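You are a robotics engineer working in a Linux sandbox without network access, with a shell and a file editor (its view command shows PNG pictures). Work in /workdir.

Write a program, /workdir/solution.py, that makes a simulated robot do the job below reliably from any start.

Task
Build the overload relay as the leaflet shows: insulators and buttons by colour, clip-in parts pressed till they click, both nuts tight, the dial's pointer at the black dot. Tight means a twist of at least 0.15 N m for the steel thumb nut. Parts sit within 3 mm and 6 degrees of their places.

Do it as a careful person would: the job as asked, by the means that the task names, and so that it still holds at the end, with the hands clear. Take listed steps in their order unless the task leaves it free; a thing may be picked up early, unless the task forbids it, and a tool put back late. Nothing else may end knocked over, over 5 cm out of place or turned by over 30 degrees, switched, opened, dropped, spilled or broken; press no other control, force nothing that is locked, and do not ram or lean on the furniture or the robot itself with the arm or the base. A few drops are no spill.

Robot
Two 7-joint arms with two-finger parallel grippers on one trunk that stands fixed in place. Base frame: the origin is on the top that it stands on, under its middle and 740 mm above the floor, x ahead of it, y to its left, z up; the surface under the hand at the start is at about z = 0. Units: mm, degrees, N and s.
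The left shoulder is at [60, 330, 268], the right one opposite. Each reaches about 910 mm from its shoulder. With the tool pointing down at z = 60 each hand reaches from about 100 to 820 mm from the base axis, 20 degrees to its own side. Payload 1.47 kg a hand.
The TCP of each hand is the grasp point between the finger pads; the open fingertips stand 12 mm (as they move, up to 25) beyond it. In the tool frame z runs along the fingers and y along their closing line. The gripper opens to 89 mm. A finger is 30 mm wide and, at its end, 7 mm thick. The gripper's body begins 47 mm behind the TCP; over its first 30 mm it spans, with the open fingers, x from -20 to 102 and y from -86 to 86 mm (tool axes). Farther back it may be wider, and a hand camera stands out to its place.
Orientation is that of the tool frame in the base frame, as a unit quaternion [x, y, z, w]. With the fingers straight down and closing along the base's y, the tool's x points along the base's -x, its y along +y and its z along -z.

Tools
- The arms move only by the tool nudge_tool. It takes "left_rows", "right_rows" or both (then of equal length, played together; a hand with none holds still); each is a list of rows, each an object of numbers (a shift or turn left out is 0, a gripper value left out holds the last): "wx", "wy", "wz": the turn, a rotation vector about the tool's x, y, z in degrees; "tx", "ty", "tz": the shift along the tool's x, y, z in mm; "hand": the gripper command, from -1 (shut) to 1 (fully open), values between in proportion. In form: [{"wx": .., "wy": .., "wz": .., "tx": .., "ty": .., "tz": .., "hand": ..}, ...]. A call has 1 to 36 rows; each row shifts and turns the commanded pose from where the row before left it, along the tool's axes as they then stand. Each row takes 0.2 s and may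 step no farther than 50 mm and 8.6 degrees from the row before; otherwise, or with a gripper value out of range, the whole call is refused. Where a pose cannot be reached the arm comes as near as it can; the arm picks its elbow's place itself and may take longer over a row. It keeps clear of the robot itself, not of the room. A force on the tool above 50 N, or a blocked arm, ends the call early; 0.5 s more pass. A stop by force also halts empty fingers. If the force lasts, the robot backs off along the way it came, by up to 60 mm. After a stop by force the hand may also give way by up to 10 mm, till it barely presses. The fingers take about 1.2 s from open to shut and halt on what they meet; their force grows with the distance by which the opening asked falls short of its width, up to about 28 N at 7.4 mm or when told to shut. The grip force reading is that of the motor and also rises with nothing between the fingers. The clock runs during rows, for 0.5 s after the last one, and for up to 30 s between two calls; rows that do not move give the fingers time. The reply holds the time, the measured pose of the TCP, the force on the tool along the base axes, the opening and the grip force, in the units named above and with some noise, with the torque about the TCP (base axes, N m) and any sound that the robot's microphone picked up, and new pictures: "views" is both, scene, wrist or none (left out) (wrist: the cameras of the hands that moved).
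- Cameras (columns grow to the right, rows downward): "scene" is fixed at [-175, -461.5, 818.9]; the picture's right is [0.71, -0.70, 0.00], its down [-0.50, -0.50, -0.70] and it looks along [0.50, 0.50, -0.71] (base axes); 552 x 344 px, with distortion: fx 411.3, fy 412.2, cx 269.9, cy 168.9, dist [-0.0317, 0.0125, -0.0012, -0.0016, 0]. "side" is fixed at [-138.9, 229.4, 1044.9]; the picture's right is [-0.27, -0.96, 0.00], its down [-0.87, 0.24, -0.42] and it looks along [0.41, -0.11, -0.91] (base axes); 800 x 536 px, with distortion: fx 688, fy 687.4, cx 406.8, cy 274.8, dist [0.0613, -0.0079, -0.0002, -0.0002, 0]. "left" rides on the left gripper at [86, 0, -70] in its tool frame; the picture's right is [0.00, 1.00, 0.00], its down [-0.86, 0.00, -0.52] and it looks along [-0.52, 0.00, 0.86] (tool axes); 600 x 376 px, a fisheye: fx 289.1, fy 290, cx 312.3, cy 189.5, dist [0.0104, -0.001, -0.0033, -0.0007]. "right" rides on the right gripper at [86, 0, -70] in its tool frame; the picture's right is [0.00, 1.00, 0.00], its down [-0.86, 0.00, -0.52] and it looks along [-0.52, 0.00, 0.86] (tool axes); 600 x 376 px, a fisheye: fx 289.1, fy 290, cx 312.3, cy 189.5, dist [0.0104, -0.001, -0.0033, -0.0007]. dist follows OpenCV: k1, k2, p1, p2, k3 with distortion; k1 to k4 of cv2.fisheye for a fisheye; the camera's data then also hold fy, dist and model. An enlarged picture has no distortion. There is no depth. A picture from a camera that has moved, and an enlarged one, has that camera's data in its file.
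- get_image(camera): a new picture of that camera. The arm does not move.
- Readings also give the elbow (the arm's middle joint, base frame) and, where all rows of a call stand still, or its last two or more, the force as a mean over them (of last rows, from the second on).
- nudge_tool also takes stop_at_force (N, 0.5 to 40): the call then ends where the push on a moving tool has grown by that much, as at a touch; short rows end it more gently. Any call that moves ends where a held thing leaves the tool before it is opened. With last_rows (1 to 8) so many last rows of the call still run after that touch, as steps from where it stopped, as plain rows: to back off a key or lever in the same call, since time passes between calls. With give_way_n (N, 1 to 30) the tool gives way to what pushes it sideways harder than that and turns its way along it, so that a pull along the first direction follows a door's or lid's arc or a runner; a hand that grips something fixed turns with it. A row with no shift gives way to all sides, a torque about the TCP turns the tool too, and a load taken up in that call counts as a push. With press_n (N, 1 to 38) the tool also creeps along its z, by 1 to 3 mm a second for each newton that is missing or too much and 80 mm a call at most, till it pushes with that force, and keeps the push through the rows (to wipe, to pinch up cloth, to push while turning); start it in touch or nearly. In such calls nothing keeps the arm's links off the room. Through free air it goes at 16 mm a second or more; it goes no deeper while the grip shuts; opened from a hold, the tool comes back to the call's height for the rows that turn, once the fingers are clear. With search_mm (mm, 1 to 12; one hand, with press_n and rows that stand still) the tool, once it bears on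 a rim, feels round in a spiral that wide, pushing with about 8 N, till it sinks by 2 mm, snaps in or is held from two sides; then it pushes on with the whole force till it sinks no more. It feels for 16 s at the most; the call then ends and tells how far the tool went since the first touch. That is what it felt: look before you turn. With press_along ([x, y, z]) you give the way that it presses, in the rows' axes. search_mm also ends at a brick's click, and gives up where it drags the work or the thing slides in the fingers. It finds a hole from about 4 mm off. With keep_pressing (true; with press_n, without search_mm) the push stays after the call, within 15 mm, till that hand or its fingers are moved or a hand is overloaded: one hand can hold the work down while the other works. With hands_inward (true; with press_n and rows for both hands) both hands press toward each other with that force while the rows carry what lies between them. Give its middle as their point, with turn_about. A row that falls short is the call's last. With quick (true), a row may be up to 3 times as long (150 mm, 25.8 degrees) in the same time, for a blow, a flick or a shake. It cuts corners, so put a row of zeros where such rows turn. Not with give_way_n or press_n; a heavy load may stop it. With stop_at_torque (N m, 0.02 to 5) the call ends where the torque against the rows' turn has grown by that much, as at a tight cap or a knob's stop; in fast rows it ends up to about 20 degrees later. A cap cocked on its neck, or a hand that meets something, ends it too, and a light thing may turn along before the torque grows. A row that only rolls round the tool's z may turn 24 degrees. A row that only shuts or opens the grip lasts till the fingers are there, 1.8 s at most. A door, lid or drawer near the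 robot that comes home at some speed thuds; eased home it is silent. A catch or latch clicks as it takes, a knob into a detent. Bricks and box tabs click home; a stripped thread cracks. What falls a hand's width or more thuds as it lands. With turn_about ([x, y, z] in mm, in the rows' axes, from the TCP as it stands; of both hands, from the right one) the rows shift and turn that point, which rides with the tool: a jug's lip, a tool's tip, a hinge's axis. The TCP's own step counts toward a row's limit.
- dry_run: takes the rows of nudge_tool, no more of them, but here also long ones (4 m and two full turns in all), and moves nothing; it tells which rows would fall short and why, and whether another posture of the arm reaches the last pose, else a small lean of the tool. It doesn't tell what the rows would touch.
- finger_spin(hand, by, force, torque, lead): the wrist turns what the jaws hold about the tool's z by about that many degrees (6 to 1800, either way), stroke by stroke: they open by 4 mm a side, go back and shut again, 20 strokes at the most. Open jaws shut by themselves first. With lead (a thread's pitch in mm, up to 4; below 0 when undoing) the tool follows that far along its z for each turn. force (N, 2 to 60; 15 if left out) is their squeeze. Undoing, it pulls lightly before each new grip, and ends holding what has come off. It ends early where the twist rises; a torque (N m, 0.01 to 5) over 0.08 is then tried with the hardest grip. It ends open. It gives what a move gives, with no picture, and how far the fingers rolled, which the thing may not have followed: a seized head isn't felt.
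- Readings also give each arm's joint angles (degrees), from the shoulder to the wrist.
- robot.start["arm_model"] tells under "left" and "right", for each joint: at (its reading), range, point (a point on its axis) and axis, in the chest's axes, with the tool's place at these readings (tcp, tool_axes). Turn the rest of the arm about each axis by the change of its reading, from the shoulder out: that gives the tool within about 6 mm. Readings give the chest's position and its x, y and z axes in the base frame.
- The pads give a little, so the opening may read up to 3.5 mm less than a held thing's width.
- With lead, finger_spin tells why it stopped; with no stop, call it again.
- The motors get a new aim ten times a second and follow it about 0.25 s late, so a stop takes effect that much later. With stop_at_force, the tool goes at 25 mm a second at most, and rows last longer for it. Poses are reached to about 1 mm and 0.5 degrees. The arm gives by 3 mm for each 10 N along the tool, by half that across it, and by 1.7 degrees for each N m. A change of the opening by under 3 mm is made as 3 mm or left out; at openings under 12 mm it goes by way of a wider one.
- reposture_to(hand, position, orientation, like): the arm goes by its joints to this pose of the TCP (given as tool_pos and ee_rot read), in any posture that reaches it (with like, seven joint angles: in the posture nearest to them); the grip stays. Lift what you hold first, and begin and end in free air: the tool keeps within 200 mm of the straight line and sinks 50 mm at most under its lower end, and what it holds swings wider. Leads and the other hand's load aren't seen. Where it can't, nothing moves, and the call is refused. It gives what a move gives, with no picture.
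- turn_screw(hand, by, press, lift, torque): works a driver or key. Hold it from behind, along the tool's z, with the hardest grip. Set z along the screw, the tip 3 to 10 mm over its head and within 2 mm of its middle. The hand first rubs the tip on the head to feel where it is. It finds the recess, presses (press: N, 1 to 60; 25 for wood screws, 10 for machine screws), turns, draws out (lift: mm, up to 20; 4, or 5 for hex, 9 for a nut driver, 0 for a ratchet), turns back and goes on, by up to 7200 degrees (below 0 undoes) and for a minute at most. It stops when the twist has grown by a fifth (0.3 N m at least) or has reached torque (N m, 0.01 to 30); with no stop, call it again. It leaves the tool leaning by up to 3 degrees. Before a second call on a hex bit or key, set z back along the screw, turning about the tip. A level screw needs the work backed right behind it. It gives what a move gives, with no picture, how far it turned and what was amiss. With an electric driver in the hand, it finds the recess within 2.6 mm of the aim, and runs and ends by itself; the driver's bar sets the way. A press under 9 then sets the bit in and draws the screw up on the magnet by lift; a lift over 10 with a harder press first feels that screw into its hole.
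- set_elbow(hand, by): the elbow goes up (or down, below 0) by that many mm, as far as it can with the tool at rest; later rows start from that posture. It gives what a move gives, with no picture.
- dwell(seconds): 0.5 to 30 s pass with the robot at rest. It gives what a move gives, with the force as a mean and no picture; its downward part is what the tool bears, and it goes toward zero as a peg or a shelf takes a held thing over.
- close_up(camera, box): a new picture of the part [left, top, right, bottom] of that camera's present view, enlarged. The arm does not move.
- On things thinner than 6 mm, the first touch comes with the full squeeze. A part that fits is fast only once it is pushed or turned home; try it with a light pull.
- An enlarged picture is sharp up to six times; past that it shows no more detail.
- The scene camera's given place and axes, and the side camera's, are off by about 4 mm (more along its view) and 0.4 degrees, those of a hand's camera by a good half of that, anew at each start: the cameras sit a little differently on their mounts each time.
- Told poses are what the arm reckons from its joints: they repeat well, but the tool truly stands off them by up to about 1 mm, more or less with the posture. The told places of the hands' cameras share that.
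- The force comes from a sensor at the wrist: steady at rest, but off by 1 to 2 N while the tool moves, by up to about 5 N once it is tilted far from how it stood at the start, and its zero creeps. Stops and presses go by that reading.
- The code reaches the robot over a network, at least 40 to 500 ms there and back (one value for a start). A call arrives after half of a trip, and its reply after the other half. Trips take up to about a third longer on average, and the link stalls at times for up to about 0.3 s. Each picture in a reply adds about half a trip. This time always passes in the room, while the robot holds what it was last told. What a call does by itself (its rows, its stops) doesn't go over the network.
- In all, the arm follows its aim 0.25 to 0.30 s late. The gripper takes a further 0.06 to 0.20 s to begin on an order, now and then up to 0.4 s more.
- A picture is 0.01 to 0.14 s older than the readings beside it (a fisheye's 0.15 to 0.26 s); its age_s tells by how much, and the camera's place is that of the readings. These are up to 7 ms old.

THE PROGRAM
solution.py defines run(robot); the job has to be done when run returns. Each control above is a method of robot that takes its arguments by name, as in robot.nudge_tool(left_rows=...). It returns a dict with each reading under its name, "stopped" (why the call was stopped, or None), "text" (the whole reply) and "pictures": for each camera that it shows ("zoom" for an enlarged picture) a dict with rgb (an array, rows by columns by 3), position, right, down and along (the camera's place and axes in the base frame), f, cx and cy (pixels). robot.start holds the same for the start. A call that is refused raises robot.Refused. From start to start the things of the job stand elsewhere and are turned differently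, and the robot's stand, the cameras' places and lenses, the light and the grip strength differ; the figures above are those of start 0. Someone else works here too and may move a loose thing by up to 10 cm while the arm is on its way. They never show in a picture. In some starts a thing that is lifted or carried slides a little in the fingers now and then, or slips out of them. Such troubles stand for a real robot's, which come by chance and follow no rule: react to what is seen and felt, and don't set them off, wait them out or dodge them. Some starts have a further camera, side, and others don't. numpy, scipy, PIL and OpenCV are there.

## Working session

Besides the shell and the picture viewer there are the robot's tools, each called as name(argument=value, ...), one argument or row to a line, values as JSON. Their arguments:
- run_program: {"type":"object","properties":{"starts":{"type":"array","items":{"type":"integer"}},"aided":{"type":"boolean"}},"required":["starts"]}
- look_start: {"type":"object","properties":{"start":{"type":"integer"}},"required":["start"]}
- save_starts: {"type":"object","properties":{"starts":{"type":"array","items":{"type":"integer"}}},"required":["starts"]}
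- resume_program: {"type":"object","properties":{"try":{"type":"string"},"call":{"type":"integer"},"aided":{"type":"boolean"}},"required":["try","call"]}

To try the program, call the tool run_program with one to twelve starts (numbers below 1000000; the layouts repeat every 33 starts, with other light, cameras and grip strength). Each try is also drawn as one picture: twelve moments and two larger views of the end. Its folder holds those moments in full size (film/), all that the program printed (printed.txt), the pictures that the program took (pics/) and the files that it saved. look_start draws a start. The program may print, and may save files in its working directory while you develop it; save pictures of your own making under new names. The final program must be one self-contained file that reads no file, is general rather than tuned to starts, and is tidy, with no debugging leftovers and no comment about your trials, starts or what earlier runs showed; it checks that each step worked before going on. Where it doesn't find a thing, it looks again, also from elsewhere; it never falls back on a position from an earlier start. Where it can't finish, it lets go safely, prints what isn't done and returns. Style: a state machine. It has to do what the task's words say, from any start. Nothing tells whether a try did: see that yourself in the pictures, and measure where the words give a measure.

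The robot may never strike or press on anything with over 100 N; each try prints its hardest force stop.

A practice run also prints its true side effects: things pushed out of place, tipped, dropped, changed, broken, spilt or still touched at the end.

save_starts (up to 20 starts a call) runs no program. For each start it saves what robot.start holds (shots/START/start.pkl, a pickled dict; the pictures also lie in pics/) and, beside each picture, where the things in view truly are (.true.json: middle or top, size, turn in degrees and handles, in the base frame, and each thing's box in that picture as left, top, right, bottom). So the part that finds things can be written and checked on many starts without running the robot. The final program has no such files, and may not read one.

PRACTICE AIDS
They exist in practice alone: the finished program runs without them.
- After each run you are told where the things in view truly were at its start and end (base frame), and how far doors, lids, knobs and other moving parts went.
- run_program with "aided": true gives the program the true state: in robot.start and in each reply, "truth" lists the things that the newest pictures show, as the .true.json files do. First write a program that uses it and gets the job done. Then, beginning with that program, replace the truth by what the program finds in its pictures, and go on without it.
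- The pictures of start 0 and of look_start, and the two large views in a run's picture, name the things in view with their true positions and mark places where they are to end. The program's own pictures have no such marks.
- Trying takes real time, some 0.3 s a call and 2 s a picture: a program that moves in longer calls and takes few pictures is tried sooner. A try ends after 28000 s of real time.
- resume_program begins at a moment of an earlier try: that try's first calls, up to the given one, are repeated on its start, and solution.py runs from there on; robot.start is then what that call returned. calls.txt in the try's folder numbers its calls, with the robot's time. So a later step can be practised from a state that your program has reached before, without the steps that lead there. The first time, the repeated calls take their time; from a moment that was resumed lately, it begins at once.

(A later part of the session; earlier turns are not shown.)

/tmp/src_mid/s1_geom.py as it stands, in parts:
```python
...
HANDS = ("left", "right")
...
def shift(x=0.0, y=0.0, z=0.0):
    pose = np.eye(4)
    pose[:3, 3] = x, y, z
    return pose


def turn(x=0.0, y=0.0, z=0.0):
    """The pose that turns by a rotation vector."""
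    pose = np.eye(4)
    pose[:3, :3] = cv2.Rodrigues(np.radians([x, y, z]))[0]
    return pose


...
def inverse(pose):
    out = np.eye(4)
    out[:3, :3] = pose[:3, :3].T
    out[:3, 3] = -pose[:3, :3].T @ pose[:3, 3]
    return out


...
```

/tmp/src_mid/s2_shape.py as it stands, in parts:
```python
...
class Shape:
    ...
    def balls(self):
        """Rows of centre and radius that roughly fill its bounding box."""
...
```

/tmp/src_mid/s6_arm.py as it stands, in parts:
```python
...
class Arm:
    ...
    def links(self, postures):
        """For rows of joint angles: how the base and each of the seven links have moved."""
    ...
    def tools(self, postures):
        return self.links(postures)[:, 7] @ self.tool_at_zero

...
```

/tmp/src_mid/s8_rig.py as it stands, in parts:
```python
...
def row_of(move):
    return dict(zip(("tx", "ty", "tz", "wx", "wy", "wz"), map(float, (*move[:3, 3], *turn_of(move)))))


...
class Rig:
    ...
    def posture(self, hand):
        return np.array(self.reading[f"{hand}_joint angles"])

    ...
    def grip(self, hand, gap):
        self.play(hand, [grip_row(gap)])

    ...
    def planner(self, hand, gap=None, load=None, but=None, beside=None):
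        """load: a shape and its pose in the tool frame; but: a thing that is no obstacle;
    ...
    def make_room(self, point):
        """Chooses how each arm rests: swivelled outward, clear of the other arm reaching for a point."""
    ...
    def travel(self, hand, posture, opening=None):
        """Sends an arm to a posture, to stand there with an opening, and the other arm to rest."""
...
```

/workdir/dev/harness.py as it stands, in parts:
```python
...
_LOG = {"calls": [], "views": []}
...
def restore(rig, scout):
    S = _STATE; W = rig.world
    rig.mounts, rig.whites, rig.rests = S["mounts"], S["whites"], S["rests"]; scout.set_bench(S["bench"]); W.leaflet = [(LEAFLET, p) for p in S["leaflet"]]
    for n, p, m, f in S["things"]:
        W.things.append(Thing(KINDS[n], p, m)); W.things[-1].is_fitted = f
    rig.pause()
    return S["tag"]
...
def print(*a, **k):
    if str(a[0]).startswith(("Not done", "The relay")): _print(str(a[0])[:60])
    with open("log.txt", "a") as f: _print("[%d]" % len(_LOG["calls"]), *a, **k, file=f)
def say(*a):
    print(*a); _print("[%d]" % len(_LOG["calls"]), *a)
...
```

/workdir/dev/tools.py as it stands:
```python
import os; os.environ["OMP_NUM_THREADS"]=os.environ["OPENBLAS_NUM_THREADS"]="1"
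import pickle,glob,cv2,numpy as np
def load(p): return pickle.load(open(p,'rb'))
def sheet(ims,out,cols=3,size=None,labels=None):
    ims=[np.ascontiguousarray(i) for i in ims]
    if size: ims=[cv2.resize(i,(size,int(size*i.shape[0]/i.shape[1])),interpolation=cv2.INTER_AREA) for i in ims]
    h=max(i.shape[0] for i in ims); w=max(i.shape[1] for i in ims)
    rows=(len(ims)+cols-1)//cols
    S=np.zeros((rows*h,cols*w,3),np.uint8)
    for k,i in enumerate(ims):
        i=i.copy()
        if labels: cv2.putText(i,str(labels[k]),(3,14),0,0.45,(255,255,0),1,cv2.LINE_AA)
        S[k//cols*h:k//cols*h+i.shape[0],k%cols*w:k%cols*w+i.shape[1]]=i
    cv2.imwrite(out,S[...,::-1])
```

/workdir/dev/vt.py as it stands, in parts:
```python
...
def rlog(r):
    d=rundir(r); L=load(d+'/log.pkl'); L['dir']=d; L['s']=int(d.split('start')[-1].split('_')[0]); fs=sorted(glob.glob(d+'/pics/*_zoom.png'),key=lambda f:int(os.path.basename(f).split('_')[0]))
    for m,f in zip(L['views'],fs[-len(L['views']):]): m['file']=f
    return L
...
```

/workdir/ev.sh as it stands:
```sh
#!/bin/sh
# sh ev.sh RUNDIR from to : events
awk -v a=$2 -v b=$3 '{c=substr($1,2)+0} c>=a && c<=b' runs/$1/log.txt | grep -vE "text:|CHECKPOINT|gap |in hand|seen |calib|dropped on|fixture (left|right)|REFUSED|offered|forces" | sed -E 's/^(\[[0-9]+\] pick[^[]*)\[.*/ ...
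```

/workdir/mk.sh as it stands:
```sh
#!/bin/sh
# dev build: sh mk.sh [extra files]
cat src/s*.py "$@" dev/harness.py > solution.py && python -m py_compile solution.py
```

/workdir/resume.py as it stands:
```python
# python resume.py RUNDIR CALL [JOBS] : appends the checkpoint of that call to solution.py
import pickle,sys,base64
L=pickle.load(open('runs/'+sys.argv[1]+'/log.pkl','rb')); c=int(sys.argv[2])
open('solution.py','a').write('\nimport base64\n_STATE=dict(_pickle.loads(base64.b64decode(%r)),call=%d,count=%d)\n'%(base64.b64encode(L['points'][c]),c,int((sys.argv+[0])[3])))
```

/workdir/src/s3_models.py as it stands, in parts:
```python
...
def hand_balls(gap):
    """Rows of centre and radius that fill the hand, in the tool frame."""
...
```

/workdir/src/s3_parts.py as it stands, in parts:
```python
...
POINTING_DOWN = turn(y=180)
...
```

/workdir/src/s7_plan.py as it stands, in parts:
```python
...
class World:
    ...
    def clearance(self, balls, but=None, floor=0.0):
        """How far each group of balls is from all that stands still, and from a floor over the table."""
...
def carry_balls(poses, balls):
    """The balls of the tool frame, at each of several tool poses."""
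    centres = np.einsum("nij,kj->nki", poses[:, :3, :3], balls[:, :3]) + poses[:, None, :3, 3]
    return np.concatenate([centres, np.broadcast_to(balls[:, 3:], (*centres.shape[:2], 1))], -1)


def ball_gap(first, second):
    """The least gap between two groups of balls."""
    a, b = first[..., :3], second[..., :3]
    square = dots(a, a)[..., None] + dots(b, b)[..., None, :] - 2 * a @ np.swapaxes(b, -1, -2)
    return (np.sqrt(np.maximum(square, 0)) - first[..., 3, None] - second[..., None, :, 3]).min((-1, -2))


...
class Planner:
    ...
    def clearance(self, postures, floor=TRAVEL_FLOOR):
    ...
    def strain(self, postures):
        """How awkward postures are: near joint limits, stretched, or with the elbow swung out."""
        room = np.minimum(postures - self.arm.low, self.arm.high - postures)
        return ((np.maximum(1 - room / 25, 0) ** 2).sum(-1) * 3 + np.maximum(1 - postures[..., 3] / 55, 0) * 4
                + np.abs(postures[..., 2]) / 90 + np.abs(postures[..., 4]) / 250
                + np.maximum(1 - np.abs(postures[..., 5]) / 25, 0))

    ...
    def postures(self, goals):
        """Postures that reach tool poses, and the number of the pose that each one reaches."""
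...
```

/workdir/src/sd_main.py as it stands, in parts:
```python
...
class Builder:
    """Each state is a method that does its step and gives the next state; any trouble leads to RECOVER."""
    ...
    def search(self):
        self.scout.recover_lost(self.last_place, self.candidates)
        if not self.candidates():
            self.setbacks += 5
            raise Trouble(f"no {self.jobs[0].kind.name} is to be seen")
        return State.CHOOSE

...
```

View /tmp/a.png

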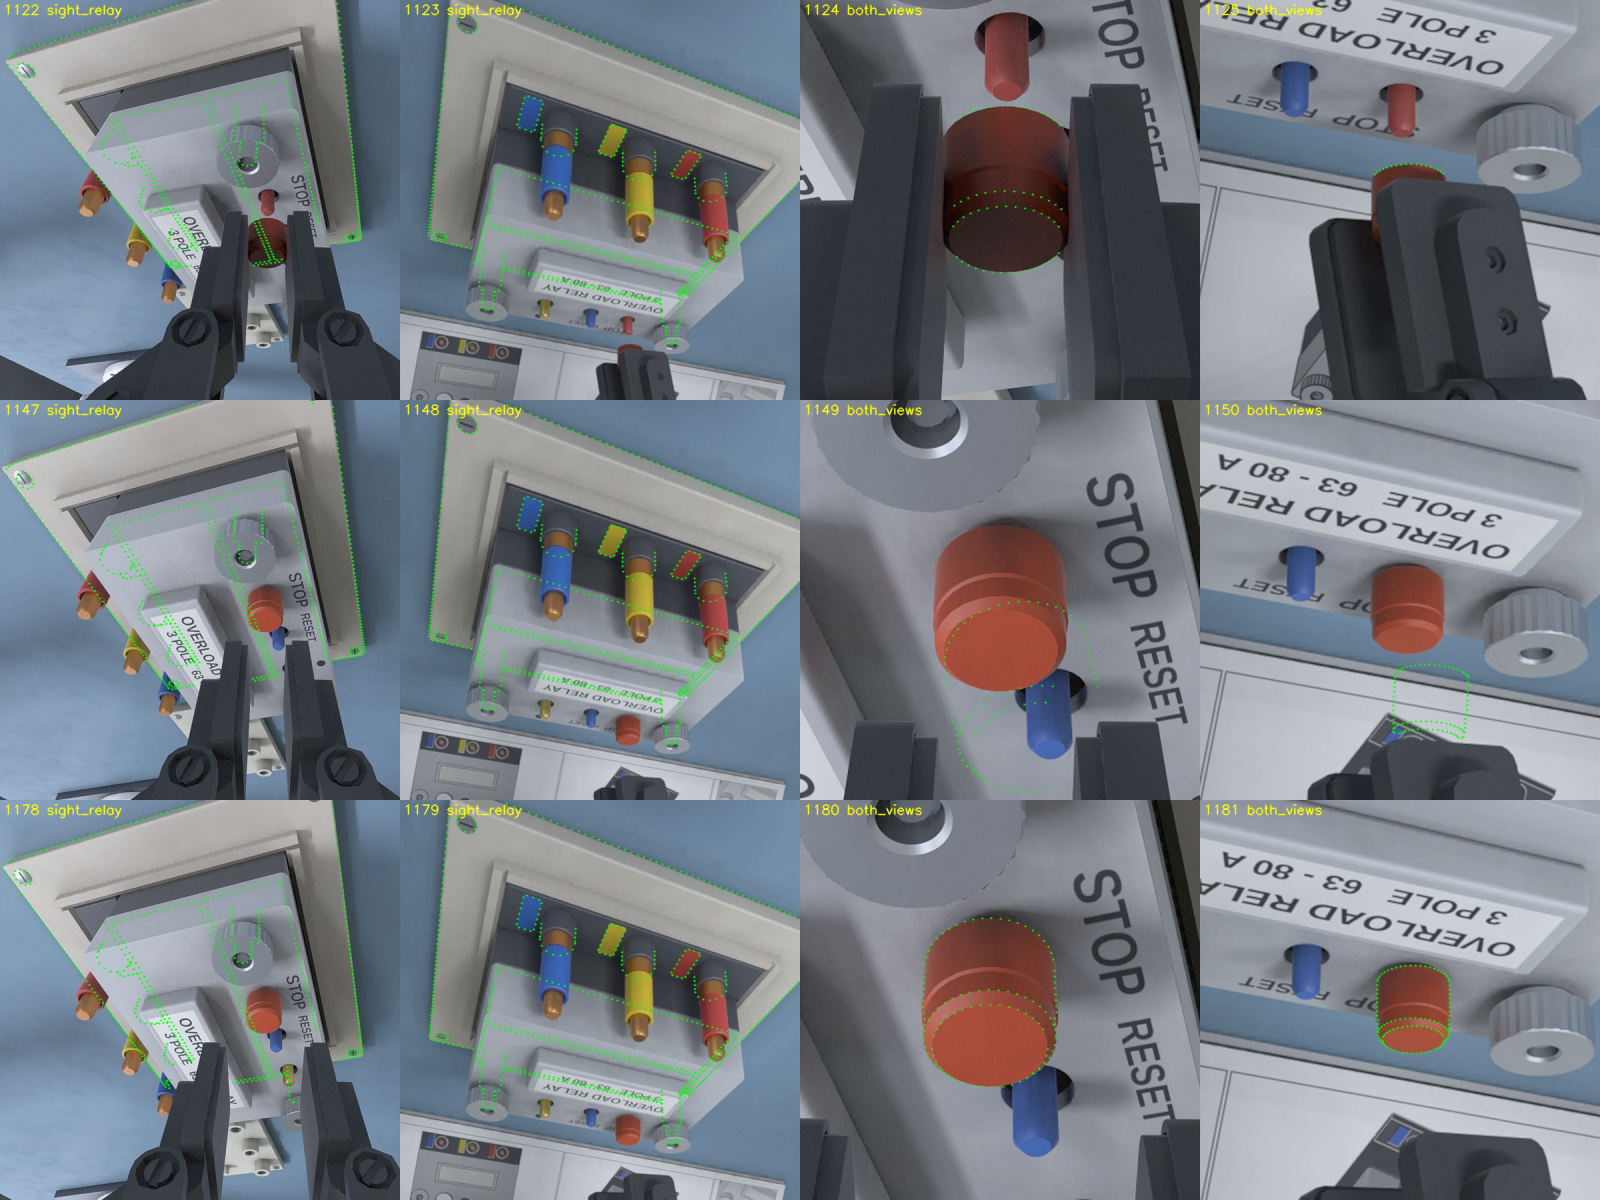

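```bash
cd /workdir && grep -h "gap 0.0  snap\|gap 1[34].*snap" runs/03[2]_*/log.txt runs/02[89]_*/log.txt | awk '{print $3, $(NF-1)}' | sed 's/ 1[34].*/ grip/' | sort | uniq -c; sh ev.sh 032_start128 730 870; echo; sh ev.sh 032_start147 765 850 | grep -v stroke;  cd dev; python - <<'E'
from vt import *
for d,cs in (('032_start128',(779,780,814)),('032_start147',(780,781,818,975,1014))):
    L=rlog('/workdir/runs/'+d)
    for c in cs:
        n,k,r,t=L['calls'][c-1]; print(d,c,n,len(k.get('left_rows',[])),r['left_tool_pos'],r['left_joint angles'],[l for l in r['text'].split('\n') if not l.startswith(('left_','right_','chest','head','time'))])
E
```

```text
     16 17 grip
     14 22 grip
     19 24 0.0
      2 24 grip
      7 31 0.0
      5 31 grip
[734] seated 1 0.82 [ 0.34 0.24 -0.08] [ 0. -0. 0.1]
[734] pick thumb nut right FIT 21.3 4.0 35.3 
[746] PICK: the thumb nut is not where it was
[756] found thumb nut [ 150. -382. -0.2] [-0. 0. 1.] 0.9
[765] studied thumb nut [ 150. -382.2 0.4] [ 0. -0. 1.] 0.92 0.1 0.6
[765] pick thumb nut left MOVE 21.3 12.0 35.3 
[780] PICK: the left hand fell short
[792] found thumb nut [ 149.9 -382.6 -0.1] [-0. 0. 1.] 1.0
[802] studied thumb nut [ 150.5 -382.4 0.6] [ 0. -0. 1.] 0.91 0.2 0.9
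[802] pick thumb nut left MOVE 21.3 12.0 35.3 
[814] PICK: the left hand fell short
[827] found thumb nut [ 150.1 -382.5 -0.1] [-0. 0. 1.] 1.0
[837] studied thumb nut [ 150.1 -382.2 0.7] [0. 0. 1.] 0.92 0.1 0.9
[837] pick thumb nut right MOVE 21.3 8.0 35.3 
[863] set down [ 343. -357. -6.] 0.5679775731922625 [ -4. 8. 0. 144. -2. 52. -2.]
[870] found thumb nut [ 344.3 -357.5 -0.1] [ 0. -0. 1.] 1.0

[770] seated 1 0.86 [ 0.81 0.37 -0.21] [ 0. -0.1 -0.3]
[770] pick thumb nut left MOVE 21.3 8.0 28.3 
[781] PICK: the left hand fell short
[794] found thumb nut [ 153.1 -363. 2. ] [ 0. -0. 1.] 1.0
[812] studied thumb nut [ 153.5 -362.5 2.8] [0. 0. 1.] 0.88 0.1 0.9
[812] pick thumb nut left MOVE 21.3 12.0 35.3 
[818] PICK: the left hand fell short
[830] found thumb nut [ 153.2 -362.3 2.1] [0. 0. 1.] 1.0
[843] studied thumb nut [ 153.5 -362.5 2.8] [0. 0. 1.] 0.89 0.2 0.9
[843] pick thumb nut right MOVE 21.3 12.0 35.3 
032_start128 779 nudge_tool 8 [169.3, -373.4, 45.7] [68.9, 61.8, 4.2, 58.5, 37.7, 62.7, -104.3] ["left joints allow a turn about the tool's z of: [10.0, -20.0]"]
032_start128 780 nudge_tool 8 [169.3, -373.4, 45.7] [68.9, 61.8, 4.2, 58.5, 37.7, 62.7, -104.3] ["left joints allow a turn about the tool's z of: [10.0, -20.0]"]
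032_start128 814 nudge_tool 2 [170.8, -373.6, 47.7] [70.1, 62.7, 1.4, 56.3, 39.6, 65.2, 73.2] ["left joints allow a turn about the tool's z of: [190.0, -100.0]"]
032_start147 780 nudge_tool 25 [170.7, -357.8, 63.5] [72.8, 59.2, 1.6, 56.3, 24.5, 67.7, 77.6] ["left joints allow a turn about the tool's z of: [70.0, 0.0]"]
032_start147 781 nudge_tool 6 [169.5, -358.6, 61.4] [72.9, 59.5, 1.6, 56.1, 24.5, 67.5, 77.7] ["left joints allow a turn about the tool's z of: [70.0, 0.0]"]
032_start147 818 nudge_tool 2 [174.5, -357.5, 47.8] [67.4, 67.0, 5.1, 47.7, 32.5, 74.5, 69.8] ["left joints allow a turn about the tool's z of: [60.0, 0.0]"]
032_start147 975 nudge_tool 5 [167.0, -322.2, 61.4] [72.0, 55.1, 1.9, 63.0, 23.0, 70.5, 64.1] ["left joints allow a turn about the tool's z of: [0.0, -10.0]"]
032_start147 1014 nudge_tool 7 [167.5, -317.0, 67.9] [73.4, 47.1, 0.0, 77.0, 28.3, 59.3, 73.9] ["left joints allow a turn about the tool's z of: [10.0, 0.0]"]
```

```bash
cd /workdir/dev; python - <<'E'
from vt import *
for d,cs in (('032_start128',(780,814)),('032_start147',(781,818,975,1014))):
    L=rlog('/workdir/runs/'+d)
    arms={h:Arm(h,L['start']) for h in HANDS}; W=World(arms)
    for c in cs:
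        n,k,r,t=L['calls'][c-1]
        q=np.array(r['left_joint angles'])[None]; qo=np.array(r['right_joint angles'])[None]
        a=arms['left']; links=a.balls(q)[0]; hb=hand_balls(r['left_finger_gap']); hand=carry_balls(a.tools(q),hb)[0]
        ob=arms['right'].balls(qo)[0]
        def near(A,B):
            D=np.linalg.norm(A[:,None,:3]-B[None,:,:3],axis=2)-A[:,3,None]-B[None,:,3]; i,j=np.unravel_index(D.argmin(),D.shape); return round(D.min(),1),int(i),int(j)
        k1=near(hand,W.keep_out)
        print(d,c,'hand-keep',k1,hb[k1[1]].round(),'links-keep',near(links[4:],W.keep_out[3:]),'hand-other',near(hand,ob),'links-other',near(links[4:],ob),qo.round()[0], a.tools(q)[0][:3,2].round(2), a.tools(q)[0][:3,0].round(2))
E
ls; sed -n 1,60p e5.py | head -5
```

```text
032_start128 780 hand-keep (np.float64(2.8), 22, 3) [10. 24.  9.  6.] links-keep (np.float64(77.1), 17, 2) hand-other (np.float64(33.9), 84, 2) links-other (np.float64(106.1), 17, 3) [-162.    6.   -9.  112.    1.   95.   -1.] [-0.55 -0.24 -0.8 ] [-0.73 -0.32  0.6 ]
032_start128 814 hand-keep (np.float64(4.8), 44, 3) [-10. -24.   9.   6.] links-keep (np.float64(79.2), 17, 2) hand-other (np.float64(36.3), 30, 0) links-other (np.float64(108.2), 17, 3) [-164.    6.   -6.  112.    0.   95.   -0.] [-0.55 -0.22 -0.8 ] [ 0.75  0.28 -0.6 ]
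032_start147 781 hand-keep (np.float64(2.2), 30, 3) [-13. -17.  22.   3.] links-keep (np.float64(51.0), 17, 2) hand-other (np.float64(34.5), 30, 0) links-other (np.float64(80.0), 17, 3) [-160.    6.  -10.  112.    1.   95.   -1.] [-0.39 -0.1  -0.91] [ 0.89  0.22 -0.41]
032_start147 818 hand-keep (np.float64(4.9), 30, 3) [-13. -21.  21.   3.] links-keep (np.float64(94.0), 17, 2) hand-other (np.float64(36.2), 30, 0) links-other (np.float64(123.0), 17, 3) [-165.    6.   -5.  112.    0.   95.   -0.] [-0.58 -0.12 -0.8 ] [ 0.79  0.16 -0.59]
032_start147 975 hand-keep (np.float64(2.9), 0, 3) [-13.  21.  21.   3.] links-keep (np.float64(60.1), 17, 2) hand-other (np.float64(35.3), 0, 0) links-other (np.float64(88.2), 20, 4) [-160.    6.  -10.  112.    1.   95.   -1.] [-0.41 -0.01 -0.91] [ 0.91  0.   -0.41]
032_start147 1014 hand-keep (np.float64(-0.1), 30, 3) [-13. -21.  21.   3.] links-keep (np.float64(58.9), 20, 2) hand-other (np.float64(33.1), 30, 0) links-other (np.float64(87.9), 20, 3) [-162.    6.   -8.  112.    1.   95.   -1.] [-0.39 -0.11 -0.91] [ 0.88  0.25 -0.41]
base.py
cal0.pkl
cal1.pkl
calls.py
drop.py
drops.py
e1.py
e2.py
e3.py
e4.py
e5.py
e6.py
e7.py
e8.py
fails.py
fake.py
harness.py
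pic.py
raw.py
recal.py
slides.py
slips.py
stats.py
studies.py
sub.py
t1.py
t10.py
t11.py
t12.py
t13.py
t14.py
t15.py
t16.py
t17.py
t18.py
t19.py
t2.py
t20.py
t21.py
t22.py
t23.py
t24.py
t25.py
t26.py
t27.py
t28.py
t29.py
t3.py
t4.py
t5.py
t6.py
t7.py
t8.py
t9.py
tools.py
tri.py
truth.py
vt.py
def run(robot):
    rig = Rig(robot); scout = Scout(rig)
    scout.rise(); scout.find_bench(); hand = scout.find_leaflet()
    scout.calibrate(hand); scout.calibrate(other_hand(hand))
    B = rig.world.bench
```

```bash
cd /workdir/dev; grep -l dry_run *.py; grep -n -B12 -A12 dry_run e4.py | head -70; ls ../runs | grep -E "^01[6-8]"; tail -25 ../runs/018_*/log.txt | cut -c1-220
```

```text
016_start1
017_start1
018_start1
[150] (60, -330) roll 180 gap 27 bearing  90  122   92    -    -    -  |  126o  91o  83  143    - 
[160] (60, -330) roll 180 gap 27 bearing  40  125   95   80   73   61  |  140o  95o  93   92   89 
[170] (60, -330) roll 180 gap 27 bearing   0  151o  99    -    -    -  |  187o 116o   -    -    - 
[181] (60, -330) roll 90 gap 27 bearing  90  132  113   89    -    -  |  132  111   88   85    - 
[191] (60, -330) roll 90 gap 27 bearing  40  147  126  101   92   88  |  141o 114  101   96   92 
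[201] (60, -330) roll 90 gap 27 bearing   0  150o 129    -    -    -  |  186o 119o   -    -    - 
[212] (60, -330) roll 90 gap 88 bearing  90  153  126  107    -    -  |  153  125  107   94    - 
[222] (60, -330) roll 90 gap 88 bearing  40  165  135  122  108   96  |  156  128  110   96   83 
[232] (60, -330) roll 90 gap 88 bearing   0  169  140    -    -    -  |  187o 132    -    -    - 
[244] (60, -330) roll 0 gap 27 bearing  90  174  143  104    -    -  |  172  143o 105o  80   77 
[254] (60, -330) roll 0 gap 27 bearing  40  178  145  108   73   61  |  174  147o 108o  92   89 
[264] (60, -330) roll 0 gap 27 bearing   0  183  150    -    -    -  |  187o 144o   -    -    - 
[275] (0, 0) roll 180 gap 27 bearing   0   73   62   56   51   42  |   58   46   45   42   45 
[285] (0, 0) roll 180 gap 27 bearing -45   74   62   56   50   43  |   62   46   45   42   45 
[295] (0, 0) roll 180 gap 27 bearing -90    -    -    -    -    -  |    -    -    -    -    - 
[306] (0, 0) roll 90 gap 27 bearing   0   99   79   73   68   62  |   77   59   55   49   48 
[316] (0, 0) roll 90 gap 27 bearing -45   99   79   73   68   62  |   80   59   55   49   47 
[326] (0, 0) roll 90 gap 27 bearing -90  119    -    -    -    -  |  105    -    -    -    - 
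[337] (0, 0) roll 90 gap 88 bearing   0  119  105   92   82   65  |   94   80   65   48   31 
[347] (0, 0) roll 90 gap 88 bearing -45  119  105   92   82   65  |   97   83   70   56   33 
[357] (0, 0) roll 90 gap 88 bearing -90    -    -    -    -    -  |    -    -    -    -    - 
[369] (0, 0) roll 0 gap 27 bearing   0  128   86   55   49   40  |  110   71   43   42   45 
[379] (0, 0) roll 0 gap 27 bearing -45  132   89   55   49   40  |  116   77   43   42   45 
[389] (0, 0) roll 0 gap 27 bearing -90  129    -    -    -    -  |  128    -    -    -    - 
[389] real 69 s, cpu 1 s, calls 389, pictures 0
```

```bash
cd /workdir/dev; python - <<'E'
from vt import *
L=rlog('/workdir/runs/018_start1')
n=0
for name,k,r,t in L['calls']:
    if name=='dry_run':
        n+=1
        if n in (130,140,150): print({a:(b if a!='text' else b[:1500]) for a,b in r.items()}, [ (a,len(b),b[0],b[-1]) for a,b in k.items()]); print()
E
ls ../runs/018_start1; tail -60 ../runs/018_start1/solution.py 2>/dev/null | head -5
```

```text
{'stopped': None, 'text': "left hand would fall short: row 2 (row 2: the arm would meet the robot's body; short by 45.0 mm and 0.0 degrees; no clear posture reaches the last pose from here)", 'left hand would fall short': "row 2 (row 2: the arm would meet the robot's body; short by 45.0 mm and 0.0 degrees; no clear posture reaches the last pose from here)"} [('left_rows', 2, {'tx': -90.74789382612235, 'ty': -149.5608735547215, 'tz': 52.39351242698807, 'wx': -23.48313293308415, 'wy': -57.01508583479514, 'wz': -40.673979360995695}, {'tx': -95.0, 'ty': 1.1634144591899858e-14, 'tz': 164.54482671904336, 'wx': 0.0, 'wy': 0.0, 'wz': 0.0})]

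{'stopped': None, 'text': "left hand would fall short: row 2 (row 2: the arm would meet the robot's body; short by 45.0 mm and 0.0 degrees; no clear posture reaches the last pose from here)", 'left hand would fall short': "row 2 (row 2: the arm would meet the robot's body; short by 45.0 mm and 0.0 degrees; no clear posture reaches the last pose from here)"} [('left_rows', 2, {'tx': -28.959736319979214, 'ty': 0.18259968019554, 'tz': 52.393073296532165, 'wx': -0.03890722173983714, 'wy': -60.211747387390005, 'wz': 0.11638647280585392}, {'tx': -94.99999999999999, 'ty': 2.5469984946870752e-14, 'tz': 164.54482671904333, 'wx': 0.0, 'wy': 0.0, 'wz': 0.0})]

{'stopped': None, 'text': 'left hand would fall short: row 1, 2 (row 1: the arm would meet the other arm; short by 146.0 mm and 58.0 degrees; no clear posture reaches the last pose from here)', 'left hand would fall short': 'row 1, 2 (row 1: the arm would meet the other arm; short by 146.0 mm and 58.0 degrees; no clear posture reaches the last pose from here)'} [('left_rows', 2, {'tx': -91.15268965999005, 'ty': 149.75769943456356, 'tz': 51.93451798774893, 'wx': 23.410855962755843, 'wy': -56.92410768391068, 'wz': 40.89656238156675}, {'tx': -95.0, 'ty': 1.1634144591899858e-14, 'tz': 164.54482671904336, 'wx': 0.0, 'wy': 0.0, 'wz': 0.0})]

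calls.txt
film
film.png
log.pkl
log.txt
pics
printed.txt
solution.py
                print("REFUSED", name, e, np.round(k.get("like", 0))); _LOG.setdefault("refused", []).append((len(_LOG["calls"]), name, k)); raise
            _LOG["calls"].append((name, k, {a: b for a, b in r.items() if a != "pictures"}, _time.time() - t))
            if "zoom" in r.get("pictures", {}):
                _LOG["pic"] = {a: b for a, b in r["pictures"]["zoom"].items() if a != "rgb"}
            return r
```

```bash
cd /workdir && cat > solution.py <<'E'
import numpy as np
def run(robot):
    r=robot.start
    def show(t): print(t, r['left_tool_pos'], r['left_ee_rot'], r['left_force'], r['left_joint angles'], r['stopped'], r['time_s'])
    show('start')
    r=robot.nudge_tool(left_rows=[{'hand':-0.6}]); show('open')
    r=robot.reposture_to(hand='left',position=r['left_tool_pos'],orientation=r['left_ee_rot'],like=r['left_joint angles']); show('reposture')
    r=robot.nudge_tool(left_rows=[{'tz':-3}]); show('up3')
    r=robot.nudge_tool(left_rows=[{'tz':-20}]); show('up20')
    r=robot.nudge_tool(left_rows=[{'tz':-30}]*2); show('up60')
E
sed -n 560,572p runs/032_start127/calls.txt | cut -c1-150
```

```text
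560 805.7 s nudge_tool
561 807.9 s nudge_tool
562 810.1 s nudge_tool
563 811.7 s nudge_tool
564 812.7 s nudge_tool
565 813.5 s nudge_tool
566 814.6 s dwell
567 814.7 s close_up
568 815.0 s close_up
569 815.2 s close_up
570 815.3 s close_up
571 816.9 s reposture_to
572 819.8 s reposture_to
```

resume_program(
  try="032_start127",
  call=562,
)

```text
start 127: the program ran to its end; ended at 813 s after 5 calls; force stops 0; side effects: none; picture: runs/033_start127/film.png
truly, at the start (base frame, mm): red insulator middle [73.0, -126.0, 6.0], turned 85.0 degrees; yellow insulator middle [287.0, -368.0, 6.0], turned 136.0 degrees; blue insulator middle [128.0, -215.0, 6.0], turned -3.0 degrees; red phase barrier middle [405.0, 249.0, 19.0], turned -97.0 degrees; red phase barrier middle [400.0, 205.0, 19.0], turned -97.0 degrees; white trip bar middle [313.0, 291.0, -2.0], turned 83.0 degrees; grey relay cover middle [325.0, -201.0, 14.0], turned 172.0 degrees; bimetal heater middle [222.0, 110.0, 3.0], turned -56.0 degrees; copper pin middle [232.0, -197.0, 29.0], turned -97.0 degrees; bimetal heater middle [147.0, -92.0, 3.0], turned -10.0 degrees; copper pin middle [227.0, -241.0, 29.0], turned -97.0 degrees; bimetal heater middle [234.0, 210.0, 3.0], turned 126.0 degrees; copper pin middle [222.0, -285.0, 29.0], turned -97.0 degrees; grey contact block middle [311.0, 112.0, 6.0], turned -146.0 degrees; steel thumb nut middle [174.0, -383.0, 0.0], turned -48.0 degrees; steel thumb nut middle [159.0, -447.0, 0.0], turned -139.0 degrees
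truly, at the end (base frame, mm): red insulator middle [73.0, -126.0, 6.0], turned 85.0 degrees; yellow insulator middle [287.0, -368.0, 6.0], turned 136.0 degrees; blue insulator middle [128.0, -215.0, 6.0], turned -3.0 degrees; red phase barrier middle [283.0, -31.0, 26.0], turned 83.0 degrees; red phase barrier middle [278.0, -71.0, 26.0], turned 84.0 degrees; white trip bar middle [280.0, -50.0, 48.0], turned 83.0 degrees; grey relay cover middle [325.0, -201.0, 14.0], turned 172.0 degrees; bimetal heater middle [285.0, -11.0, 31.0], turned 83.0 degrees; copper pin middle [249.0, -7.0, 36.0], turned 157.0 degrees; bimetal heater middle [281.0, -51.0, 31.0], turned -96.0 degrees; copper pin middle [244.0, -46.0, 36.0], turned 156.0 degrees; bimetal heater middle [276.0, -90.0, 31.0], turned 83.0 degrees; copper pin middle [240.0, -86.0, 36.0], turned 142.0 degrees; grey contact block middle [321.0, -57.0, 39.0], turned -97.0 degrees; steel thumb nut middle [174.0, -383.0, 0.0], turned -48.0 degrees; steel thumb nut middle [159.0, -447.0, 0.0], turned -139.0 degrees
start [240.3, -86.8, 56.8] [0.757, -0.653, -0.001, -0.002] [-1.5, 2.0, 23.6] [64.6, 13.6, 2.0, 131.6, -1.0, 35.0, -14.1] None 807.9
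open [240.2, -86.3, 56.8] [0.757, -0.653, -0.001, -0.002] [-0.3, 0.0, -0.4] [64.4, 13.5, 2.2, 131.7, -1.1, 35.0, -14.1] None 810.0
reposture [240.2, -86.3, 56.9] [0.757, -0.653, -0.001, -0.002] [-0.2, -0.1, -0.2] [64.4, 13.5, 2.2, 131.7, -1.1, 35.0, -14.1] None 810.8
up3 [240.2, -86.2, 59.6] [0.757, -0.653, -0.001, -0.002] [0.0, -0.2, -0.4] [64.4, 13.1, 2.2, 131.7, -1.0, 35.5, -14.2] None 811.6
up20 [240.4, -86.3, 80.1] [0.757, -0.653, -0.001, -0.002] [-0.1, 0.3, -0.7] [64.1, 10.4, 2.5, 131.1, -0.9, 38.7, -14.3] None 812.4
up60 [240.2, -86.5, 139.7] [0.757, -0.653, -0.001, -0.002] [-0.4, -0.1, -0.6] [63.5, 3.7, 3.2, 128.0, -0.4, 48.5, -14.6] None 813.4
```

```bash
cd /workdir && cat > solution.py <<'E'
import numpy as np
def run(robot):
    r=robot.start
    def show(t): print(t, r['left_tool_pos'], r['left_force'], r['stopped'], r['time_s'])
    def again():
        nonlocal r
        r=robot.reposture_to(hand='left',position=[240.2, -86.3, 80],orientation=s['left_ee_rot'],like=s['left_joint angles'])
        r=robot.nudge_tool(left_rows=[{'tz':11.5}]*2)
        r=robot.nudge_tool(left_rows=[{'hand':-1}])
        for f in (10,24): r=robot.nudge_tool(left_rows=[{}]*8,press_n=f,give_way_n=2)
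        show('--pressed')
    s=r
    r=robot.nudge_tool(left_rows=[{}]*8,press_n=1,give_way_n=2); show('eased')
    r=robot.nudge_tool(left_rows=[{'hand':-0.6}]); show('open')
    r=robot.nudge_tool(left_rows=[{'tz':-20}]); show('up20')
    again()
    r=robot.nudge_tool(left_rows=[{'hand':-0.6}]); show('open')
    r=robot.set_elbow(hand='left',by=1); show('elbow')
    r=robot.nudge_tool(left_rows=[{'tz':-20}]); show('up20')
    again()
    r=robot.nudge_tool(left_rows=[{'hand':-0.6}]); show('open')
    r=robot.nudge_tool(left_rows=[{'tz':-5}]*4,give_way_n=2); show('up20 give')
    again()
    r=robot.nudge_tool(left_rows=[{'hand':-0.6}]); show('open')
    r=robot.nudge_tool(left_rows=[{'tz':-5}]*4,stop_at_force=6); show('up20 stop')
E
```

```text
(no output)
```

resume_program(
  try="032_start127",
  call=562,
)

```text
start 127: the program ran to its end; ended at 845 s after 25 calls; force stops 0; side effects: ol housing is still touched; picture: runs/034_start127/film.png
truly, at the start (base frame, mm): red insulator middle [73.0, -126.0, 6.0], turned 85.0 degrees; yellow insulator middle [287.0, -368.0, 6.0], turned 136.0 degrees; blue insulator middle [128.0, -215.0, 6.0], turned -3.0 degrees; red phase barrier middle [405.0, 249.0, 19.0], turned -97.0 degrees; red phase barrier middle [400.0, 205.0, 19.0], turned -97.0 degrees; white trip bar middle [313.0, 291.0, -2.0], turned 83.0 degrees; grey relay cover middle [325.0, -201.0, 14.0], turned 172.0 degrees; bimetal heater middle [222.0, 110.0, 3.0], turned -56.0 degrees; copper pin middle [232.0, -197.0, 29.0], turned -97.0 degrees; bimetal heater middle [147.0, -92.0, 3.0], turned -10.0 degrees; copper pin middle [227.0, -241.0, 29.0], turned -97.0 degrees; bimetal heater middle [234.0, 210.0,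 3.0], turned 126.0 degrees; copper pin middle [222.0, -285.0, 29.0], turned -97.0 degrees; grey contact block middle [311.0, 112.0, 6.0], turned -146.0 degrees; steel thumb nut middle [174.0, -383.0, 0.0], turned -48.0 degrees; steel thumb nut middle [159.0, -447.0, 0.0], turned -139.0 degrees
truly, at the end (base frame, mm): red insulator middle [73.0, -126.0, 6.0], turned 85.0 degrees; yellow insulator middle [287.0, -368.0, 6.0], turned 136.0 degrees; blue insulator middle [128.0, -215.0, 6.0], turned -3.0 degrees; red phase barrier middle [284.0, -31.0, 26.0], turned 83.0 degrees; red phase barrier middle [279.0, -71.0, 26.0], turned 83.0 degrees; white trip bar middle [281.0, -50.0, 48.0], turned 83.0 degrees; grey relay cover middle [325.0, -201.0, 14.0], turned 172.0 degrees; bimetal heater middle [286.0, -11.0, 31.0], turned 83.0 degrees; copper pin middle [249.0, -7.0, 36.0], turned 157.0 degrees; bimetal heater middle [281.0, -51.0, 31.0], turned -96.0 degrees; copper pin middle [245.0, -46.0, 36.0], turned 156.0 degrees; bimetal heater middle [276.0, -90.0, 31.0], turned 83.0 degrees; copper pin middle [240.0, -86.0, 36.0], turned 142.0 degrees; grey contact block middle [321.0, -57.0, 39.0], turned -97.0 degrees; steel thumb nut middle [174.0, -383.0, 0.0], turned -48.0 degrees; steel thumb nut middle [159.0, -447.0, 0.0], turned -139.0 degrees
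eased [240.0, -85.8, 56.8] [0.7, -2.4, 0.6] None 810.1
open [239.4, -84.4, 55.6] [-0.2, -0.3, -0.6] None 811.3
up20 [238.7, -84.6, 75.1] [-0.4, 0.1, -0.7] None 812.1
--pressed [241.1, -87.9, 55.1] [0.0, 0.7, 22.2] None 819.6
open [240.8, -87.5, 55.3] [-0.3, -0.2, 0.0] None 821.3
elbow [240.8, -87.4, 55.2] [-0.1, 0.0, 0.0] None 822.2
up20 [238.6, -80.5, 61.2] [0.0, 0.1, -0.2] None 823.0
--pressed [240.5, -86.8, 55.1] [-1.8, 0.9, 22.9] None 830.5
open [240.5, -86.5, 55.3] [-0.3, 0.0, -0.2] None 832.6
up20 give [240.7, -86.4, 75.0] [-0.5, 0.0, -0.6] None 834.0
--pressed [240.9, -86.9, 54.2] [-1.8, 0.8, 22.7] None 841.8
open [240.1, -86.5, 55.1] [-1.3, -1.0, 1.5] None 843.8
up20 stop [240.5, -86.1, 55.1] [-1.3, 0.7, 1.7] stopped in row 2 (left hand): the force on the tool changed by as much as was asked; the commanded pose now lies on the row's line, as far along as the tool got 844.9
```

```bash
cd /workdir && cat > dev/e9.py <<'E'
def run(robot):
    r=robot.start
    def show(t): say(t, r['left_tool_pos'], r['left_force'], r['stopped'], r['time_s'])
    r=robot.nudge_tool(left_rows=[{}],give_way_n=30); show('eased')
    r=robot.nudge_tool(left_rows=[{'hand':-0.6}]); show('open')
    r=robot.nudge_tool(left_rows=[{'tz':-3}]); show('up3')
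    r=robot.nudge_tool(left_rows=[{'tz':-20}]*4); show('up80')
    B = Builder(robot); restore(B.rig, B.scout); rig = B.rig
    base = np.array([60., -330, 0])
    rig.make_room(base + (110, 0, 0))
    tool = shift(260, -330, 160) @ turn(z=0) @ POINTING_DOWN
    pl = rig.planner("left"); P, _ = pl.postures(tool[None]); P = P[pl.clearance(P) > 10]
    rig.travel("left", P[pl.strain(P).argmin()])
    say(rig.posture("left"), rig.posture("right"))
    import re
    rng = np.random.default_rng(0); data = []
    for gap in (0, 30, 88):
        rig.grip("left", gap)
        here = rig.tool("left")
        for n in range(260):
            bearing, tilt, side, roll, z = rng.uniform(-20, 90), rng.uniform(0, 55), rng.uniform(-15, 15), rng.uniform(-180, 180), rng.uniform(0, 90)
            att = turn(y=tilt) @ turn(x=side) @ turn(z=roll - bearing) @ POINTING_DOWN
            at = lambda rad: shift(*base) @ turn(z=bearing) @ shift(rad, 0, z) @ att
            def probe(rads):
                poses = [here] + [at(x) for x in rads]
                t = robot.dry_run(left_rows=[row_of(inverse(a) @ b) for a, b in zip(poses, poses[1:])])["text"]
                m = re.search(r"\(row (\d+): ([^;]*);", t)
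                return (int(m[1]) - 1, m[2]) if m else (None, t)
            rads = np.arange(230, 40, -6); k, why = probe(rads)
            if not k: continue
            fine = np.r_[230, rads[k] + 8 - np.arange(0, 10, 0.5)]; k2, why = probe(fine)
            if k2: data.append((rig.gap("left"), at(fine[k2] + 0.25), why, (bearing, tilt, side, roll, z, fine[k2])))
    _LOG["probe"] = data
    say(len(data))
E
sh mk.sh dev/e9.py && python resume.py 032_start127 525
```

```text
(no output)
```

resume_program(
  try="032_start127",
  call=562,
)

```text
start 127: the program ran to its end; ended at 814 s after 5 calls; force stops 0; side effects: none; picture: runs/035_start127/film.png
truly, at the start (base frame, mm): red insulator middle [73.0, -126.0, 6.0], turned 85.0 degrees; yellow insulator middle [287.0, -368.0, 6.0], turned 136.0 degrees; blue insulator middle [128.0, -215.0, 6.0], turned -3.0 degrees; red phase barrier middle [405.0, 249.0, 19.0], turned -97.0 degrees; red phase barrier middle [400.0, 205.0, 19.0], turned -97.0 degrees; white trip bar middle [313.0, 291.0, -2.0], turned 83.0 degrees; grey relay cover middle [325.0, -201.0, 14.0], turned 172.0 degrees; bimetal heater middle [222.0, 110.0, 3.0], turned -56.0 degrees; copper pin middle [232.0, -197.0, 29.0], turned -97.0 degrees; bimetal heater middle [147.0, -92.0, 3.0], turned -10.0 degrees; copper pin middle [227.0, -241.0, 29.0], turned -97.0 degrees; bimetal heater middle [234.0, 210.0, 3.0], turned 126.0 degrees; copper pin middle [222.0, -285.0, 29.0], turned -97.0 degrees; grey contact block middle [311.0, 112.0, 6.0], turned -146.0 degrees; steel thumb nut middle [174.0, -383.0, 0.0], turned -48.0 degrees; steel thumb nut middle [159.0, -447.0, 0.0], turned -139.0 degrees
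truly, at the end (base frame, mm): red insulator middle [73.0, -126.0, 6.0], turned 85.0 degrees; yellow insulator middle [287.0, -368.0, 6.0], turned 136.0 degrees; blue insulator middle [128.0, -215.0, 6.0], turned -3.0 degrees; red phase barrier middle [283.0, -31.0, 26.0], turned 83.0 degrees; red phase barrier middle [278.0, -71.0, 26.0], turned 83.0 degrees; white trip bar middle [280.0, -50.0, 48.0], turned 83.0 degrees; grey relay cover middle [325.0, -201.0, 14.0], turned 172.0 degrees; bimetal heater middle [285.0, -11.0, 31.0], turned 83.0 degrees; copper pin middle [249.0, -7.0, 36.0], turned 157.0 degrees; bimetal heater middle [281.0, -51.0, 31.0], turned -96.0 degrees; copper pin middle [244.0, -46.0, 36.0], turned 156.0 degrees; bimetal heater middle [276.0, -90.0, 31.0], turned 83.0 degrees; copper pin middle [240.0, -86.0, 36.0], turned 142.0 degrees; grey contact block middle [321.0, -57.0, 39.0], turned -97.0 degrees; steel thumb nut middle [174.0, -383.0, 0.0], turned -48.0 degrees; steel thumb nut middle [159.0, -447.0, 0.0], turned -139.0 degrees
[526] eased [240.3, -86.8, 56.8] [-1.6, 1.9, 23.7] None 808.7
[527] open [240.2, -86.3, 56.8] [-0.3, 0.0, -0.2] None 810.4
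[528] up3 [240.7, -85.5, 54.7] [2.0, -0.2, 13.2] None 811.2
[529] up80 [237.5, -82.2, 126.2] [0.6, 0.0, -0.4] None 812.6
Traceback (most recent call last):
  File "solution.py", line 2517, in run
    _run(rec)
    ~~~~^^^^^
  File "solution.py", line 2427, in run
    rig.travel("left", P[pl.strain(P).argmin()])
                         ~~~~~~~~~~~~~~~~~~~^^
ValueError: attempt to get argmin of an empty sequence
```

```bash
cd /workdir && PYTHONPATH=dev python - <<'E'
s=open('dev/e9.py').read()
a=s.index("    r=robot.nudge_tool(left_rows=[{}],give"); b=s.index("    B = Builder")
s=s[:a]+'''    s=r
    def again():
        nonlocal r
        r=robot.reposture_to(hand='left',position=[240.2, -86.3, 80],orientation=s['left_ee_rot'],like=s['left_joint angles'])
        r=robot.nudge_tool(left_rows=[{'tz':11.5}]*2)
        r=robot.nudge_tool(left_rows=[{'hand':-1}])
        for f in (10,24): r=robot.nudge_tool(left_rows=[{}]*8,press_n=f,give_way_n=2)
        show('--pressed')
    r=robot.nudge_tool(left_rows=[{'hand':-0.6}]); show('open')
    r=robot.nudge_tool(left_rows=[{'tz':-1}],give_way_n=5); show('up1 give')
    r=robot.nudge_tool(left_rows=[{'tz':-3}]); show('up3')
    r=robot.nudge_tool(left_rows=[{'tz':-20}]); show('up20')
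    again()
    r=robot.nudge_tool(left_rows=[{'tz':-0.2}],give_way_n=5); show('up.2 give held')
    r=robot.nudge_tool(left_rows=[{'hand':-0.6}]); show('open')
    r=robot.nudge_tool(left_rows=[{'tz':-3}]); show('up3')
    r=robot.nudge_tool(left_rows=[{'tz':-20}]); show('up20')
    again()
    r=robot.nudge_tool(left_rows=[{'hand':-0.6}]); show('open')
    r=robot.nudge_tool(left_rows=[{'tz':-30}]*2,give_way_n=5); show('up60 give')
    r=robot.nudge_tool(left_rows=[{'tz':-3}]); show('up3')
    r=robot.nudge_tool(left_rows=[{'tz':-20}]); show('up20')
'''+s[b:]
s=s.replace("tool = shift(260, -330, 160) @ turn(z=0) @ POINTING_DOWN","tool = np.array([shift(250, -250, 150) @ turn(z=a) @ POINTING_DOWN for a in (0, 90, 180, 270)])").replace("pl.postures(tool[None])","pl.postures(tool)")
open('dev/e9.py','w').write(s)
E
sh mk.sh dev/e9.py && python resume.py 032_start127 525
```

```text
(no output)
```

resume_program(
  try="032_start127",
  call=562,
)

```text
start 127: the program ran to its end; ended at 976 s after 1418 calls; force stops 0; side effects: none; picture: runs/036_start127/film.png
truly, at the start (base frame, mm): red insulator middle [73.0, -126.0, 6.0], turned 85.0 degrees; yellow insulator middle [287.0, -368.0, 6.0], turned 136.0 degrees; blue insulator middle [128.0, -215.0, 6.0], turned -3.0 degrees; red phase barrier middle [405.0, 249.0, 19.0], turned -97.0 degrees; red phase barrier middle [400.0, 205.0, 19.0], turned -97.0 degrees; white trip bar middle [313.0, 291.0, -2.0], turned 83.0 degrees; grey relay cover middle [325.0, -201.0, 14.0], turned 172.0 degrees; bimetal heater middle [222.0, 110.0, 3.0], turned -56.0 degrees; copper pin middle [232.0, -197.0, 29.0], turned -97.0 degrees; bimetal heater middle [147.0, -92.0, 3.0], turned -10.0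 degrees; copper pin middle [227.0, -241.0, 29.0], turned -97.0 degrees; bimetal heater middle [234.0, 210.0, 3.0], turned 126.0 degrees; copper pin middle [222.0, -285.0, 29.0], turned -97.0 degrees; grey contact block middle [311.0, 112.0, 6.0], turned -146.0 degrees; steel thumb nut middle [174.0, -383.0, 0.0], turned -48.0 degrees; steel thumb nut middle [159.0, -447.0, 0.0], turned -139.0 degrees
truly, at the end (base frame, mm): red insulator middle [73.0, -126.0, 6.0], turned 85.0 degrees; yellow insulator middle [287.0, -368.0, 6.0], turned 136.0 degrees; blue insulator middle [128.0, -215.0, 6.0], turned -3.0 degrees; red phase barrier middle [283.0, -31.0, 26.0], turned 84.0 degrees; red phase barrier middle [278.0, -71.0, 26.0], turned 84.0 degrees; white trip bar middle [280.0, -50.0, 48.0], turned 84.0 degrees; grey relay cover middle [325.0, -201.0, 14.0], turned 172.0 degrees; bimetal heater middle [285.0, -11.0, 31.0], turned 84.0 degrees; copper pin middle [249.0, -7.0, 36.0], turned 157.0 degrees; bimetal heater middle [281.0, -51.0, 31.0], turned -96.0 degrees; copper pin middle [244.0, -47.0, 36.0], turned 156.0 degrees; bimetal heater middle [276.0, -91.0, 31.0], turned 83.0 degrees; copper pin middle [240.0, -87.0, 36.0], turned 141.0 degrees; grey contact block middle [321.0, -58.0, 39.0], turned -96.0 degrees; steel thumb nut middle [174.0, -383.0, 0.0], turned -48.0 degrees; steel thumb nut middle [159.0, -447.0, 0.0], turned -139.0 degrees
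[526] open [240.2, -86.3, 56.8] [-0.3, 0.0, -0.4] None 810.0
[527] up1 give [240.1, -86.4, 57.7] [-0.1, 0.0, -0.5] None 810.8
[528] up3 [240.4, -86.5, 60.8] [0.1, -0.3, -0.7] None 811.6
[529] up20 [239.5, -86.2, 80.9] [-0.2, 0.1, -0.5] None 812.4
[534] --pressed [240.1, -86.7, 55.0] [-1.2, 2.0, 23.4] None 821.7
[535] up.2 give held [240.1, -86.6, 55.0] [1.2, -3.5, 11.0] None 822.6
[536] open [239.9, -86.3, 55.4] [0.2, -0.5, 0.4] None 824.3
[537] up3 [239.6, -84.4, 55.2] [1.7, -3.4, 6.4] None 825.1
[538] up20 [237.7, -80.8, 69.3] [-0.3, -1.6, -1.6] None 825.9
[543] --pressed [240.5, -86.6, 54.9] [-1.0, 1.7, 23.4] None 833.4
[544] open [240.0, -86.9, 55.2] [-0.4, -0.5, 0.4] None 835.0
[545] up60 give [240.8, -86.7, 114.4] [-0.1, 0.0, -0.4] None 836.0
[546] up3 [240.8, -87.2, 117.8] [-0.2, 0.1, -0.6] None 836.8
[547] up20 [241.0, -87.2, 137.6] [0.1, -0.2, -0.3] None 837.6
[554] [ 72.3  31.2  -0.5  87.2   0.2  61.7 -18.5] [-160.9    5.9   -9.4  112.1    0.7   95.    -0.8]
[1943] 601
```

```bash
cd /workdir
cd dev; cat > t30.py <<'E'
from vt import *
import collections
L=rlog('/workdir/runs/036_start127'); D=L['probe']
print(collections.Counter((round(g),w) for g,_,w,_ in D))
arms={h:Arm(h,L['start']) for h in HANDS}; W=World(arms)
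for why in ("robot's body","other arm"):
  for gap in (0,30,88):
    S=[d for d in D if why in d[2] and abs(d[0]-gap)<3]
    if not S: continue
    g=np.array([ball_gap(carry_balls(T[None],hand_balls(gp))[0],W.keep_out) for gp,T,_,_ in S])
    print(why,gap,len(S),np.percentile(g,[0,5,25,50,75,95,100]).round(1))
E
python t30.py
```

```text
Counter({(30, "the arm would meet the robot's body"): 193, (88, "the arm would meet the robot's body"): 193, (0, "the arm would meet the robot's body"): 190, (0, 'the arm would meet the other arm'): 12, (88, 'the arm would meet the other arm'): 6, (30, 'the arm would meet the other arm'): 5, (0, 'joint 2, 7 at its end (1 is at the shoulder)'): 1, (88, 'joint 2, 7 at its end (1 is at the shoulder)'): 1})
robot's body 0 190 [-17.8 -14.1  -9.3  -5.2  -1.9   1.5   4.4]
robot's body 30 193 [-20.8 -15.4  -9.   -5.5  -2.4   1.8   5.1]
robot's body 88 193 [-27.5 -16.1 -10.2  -5.9  -2.    1.    4.1]
other arm 0 12 [-8.3 -7.8 -5.3 -2.6  0.4  2.7  4.1]
other arm 30 5 [-6.7 -6.6 -6.3 -3.2 -1.7 -1.4 -1.3]
other arm 88 6 [-13.3 -11.5  -4.9  -1.6  -0.6  -0.1   0. ]
```

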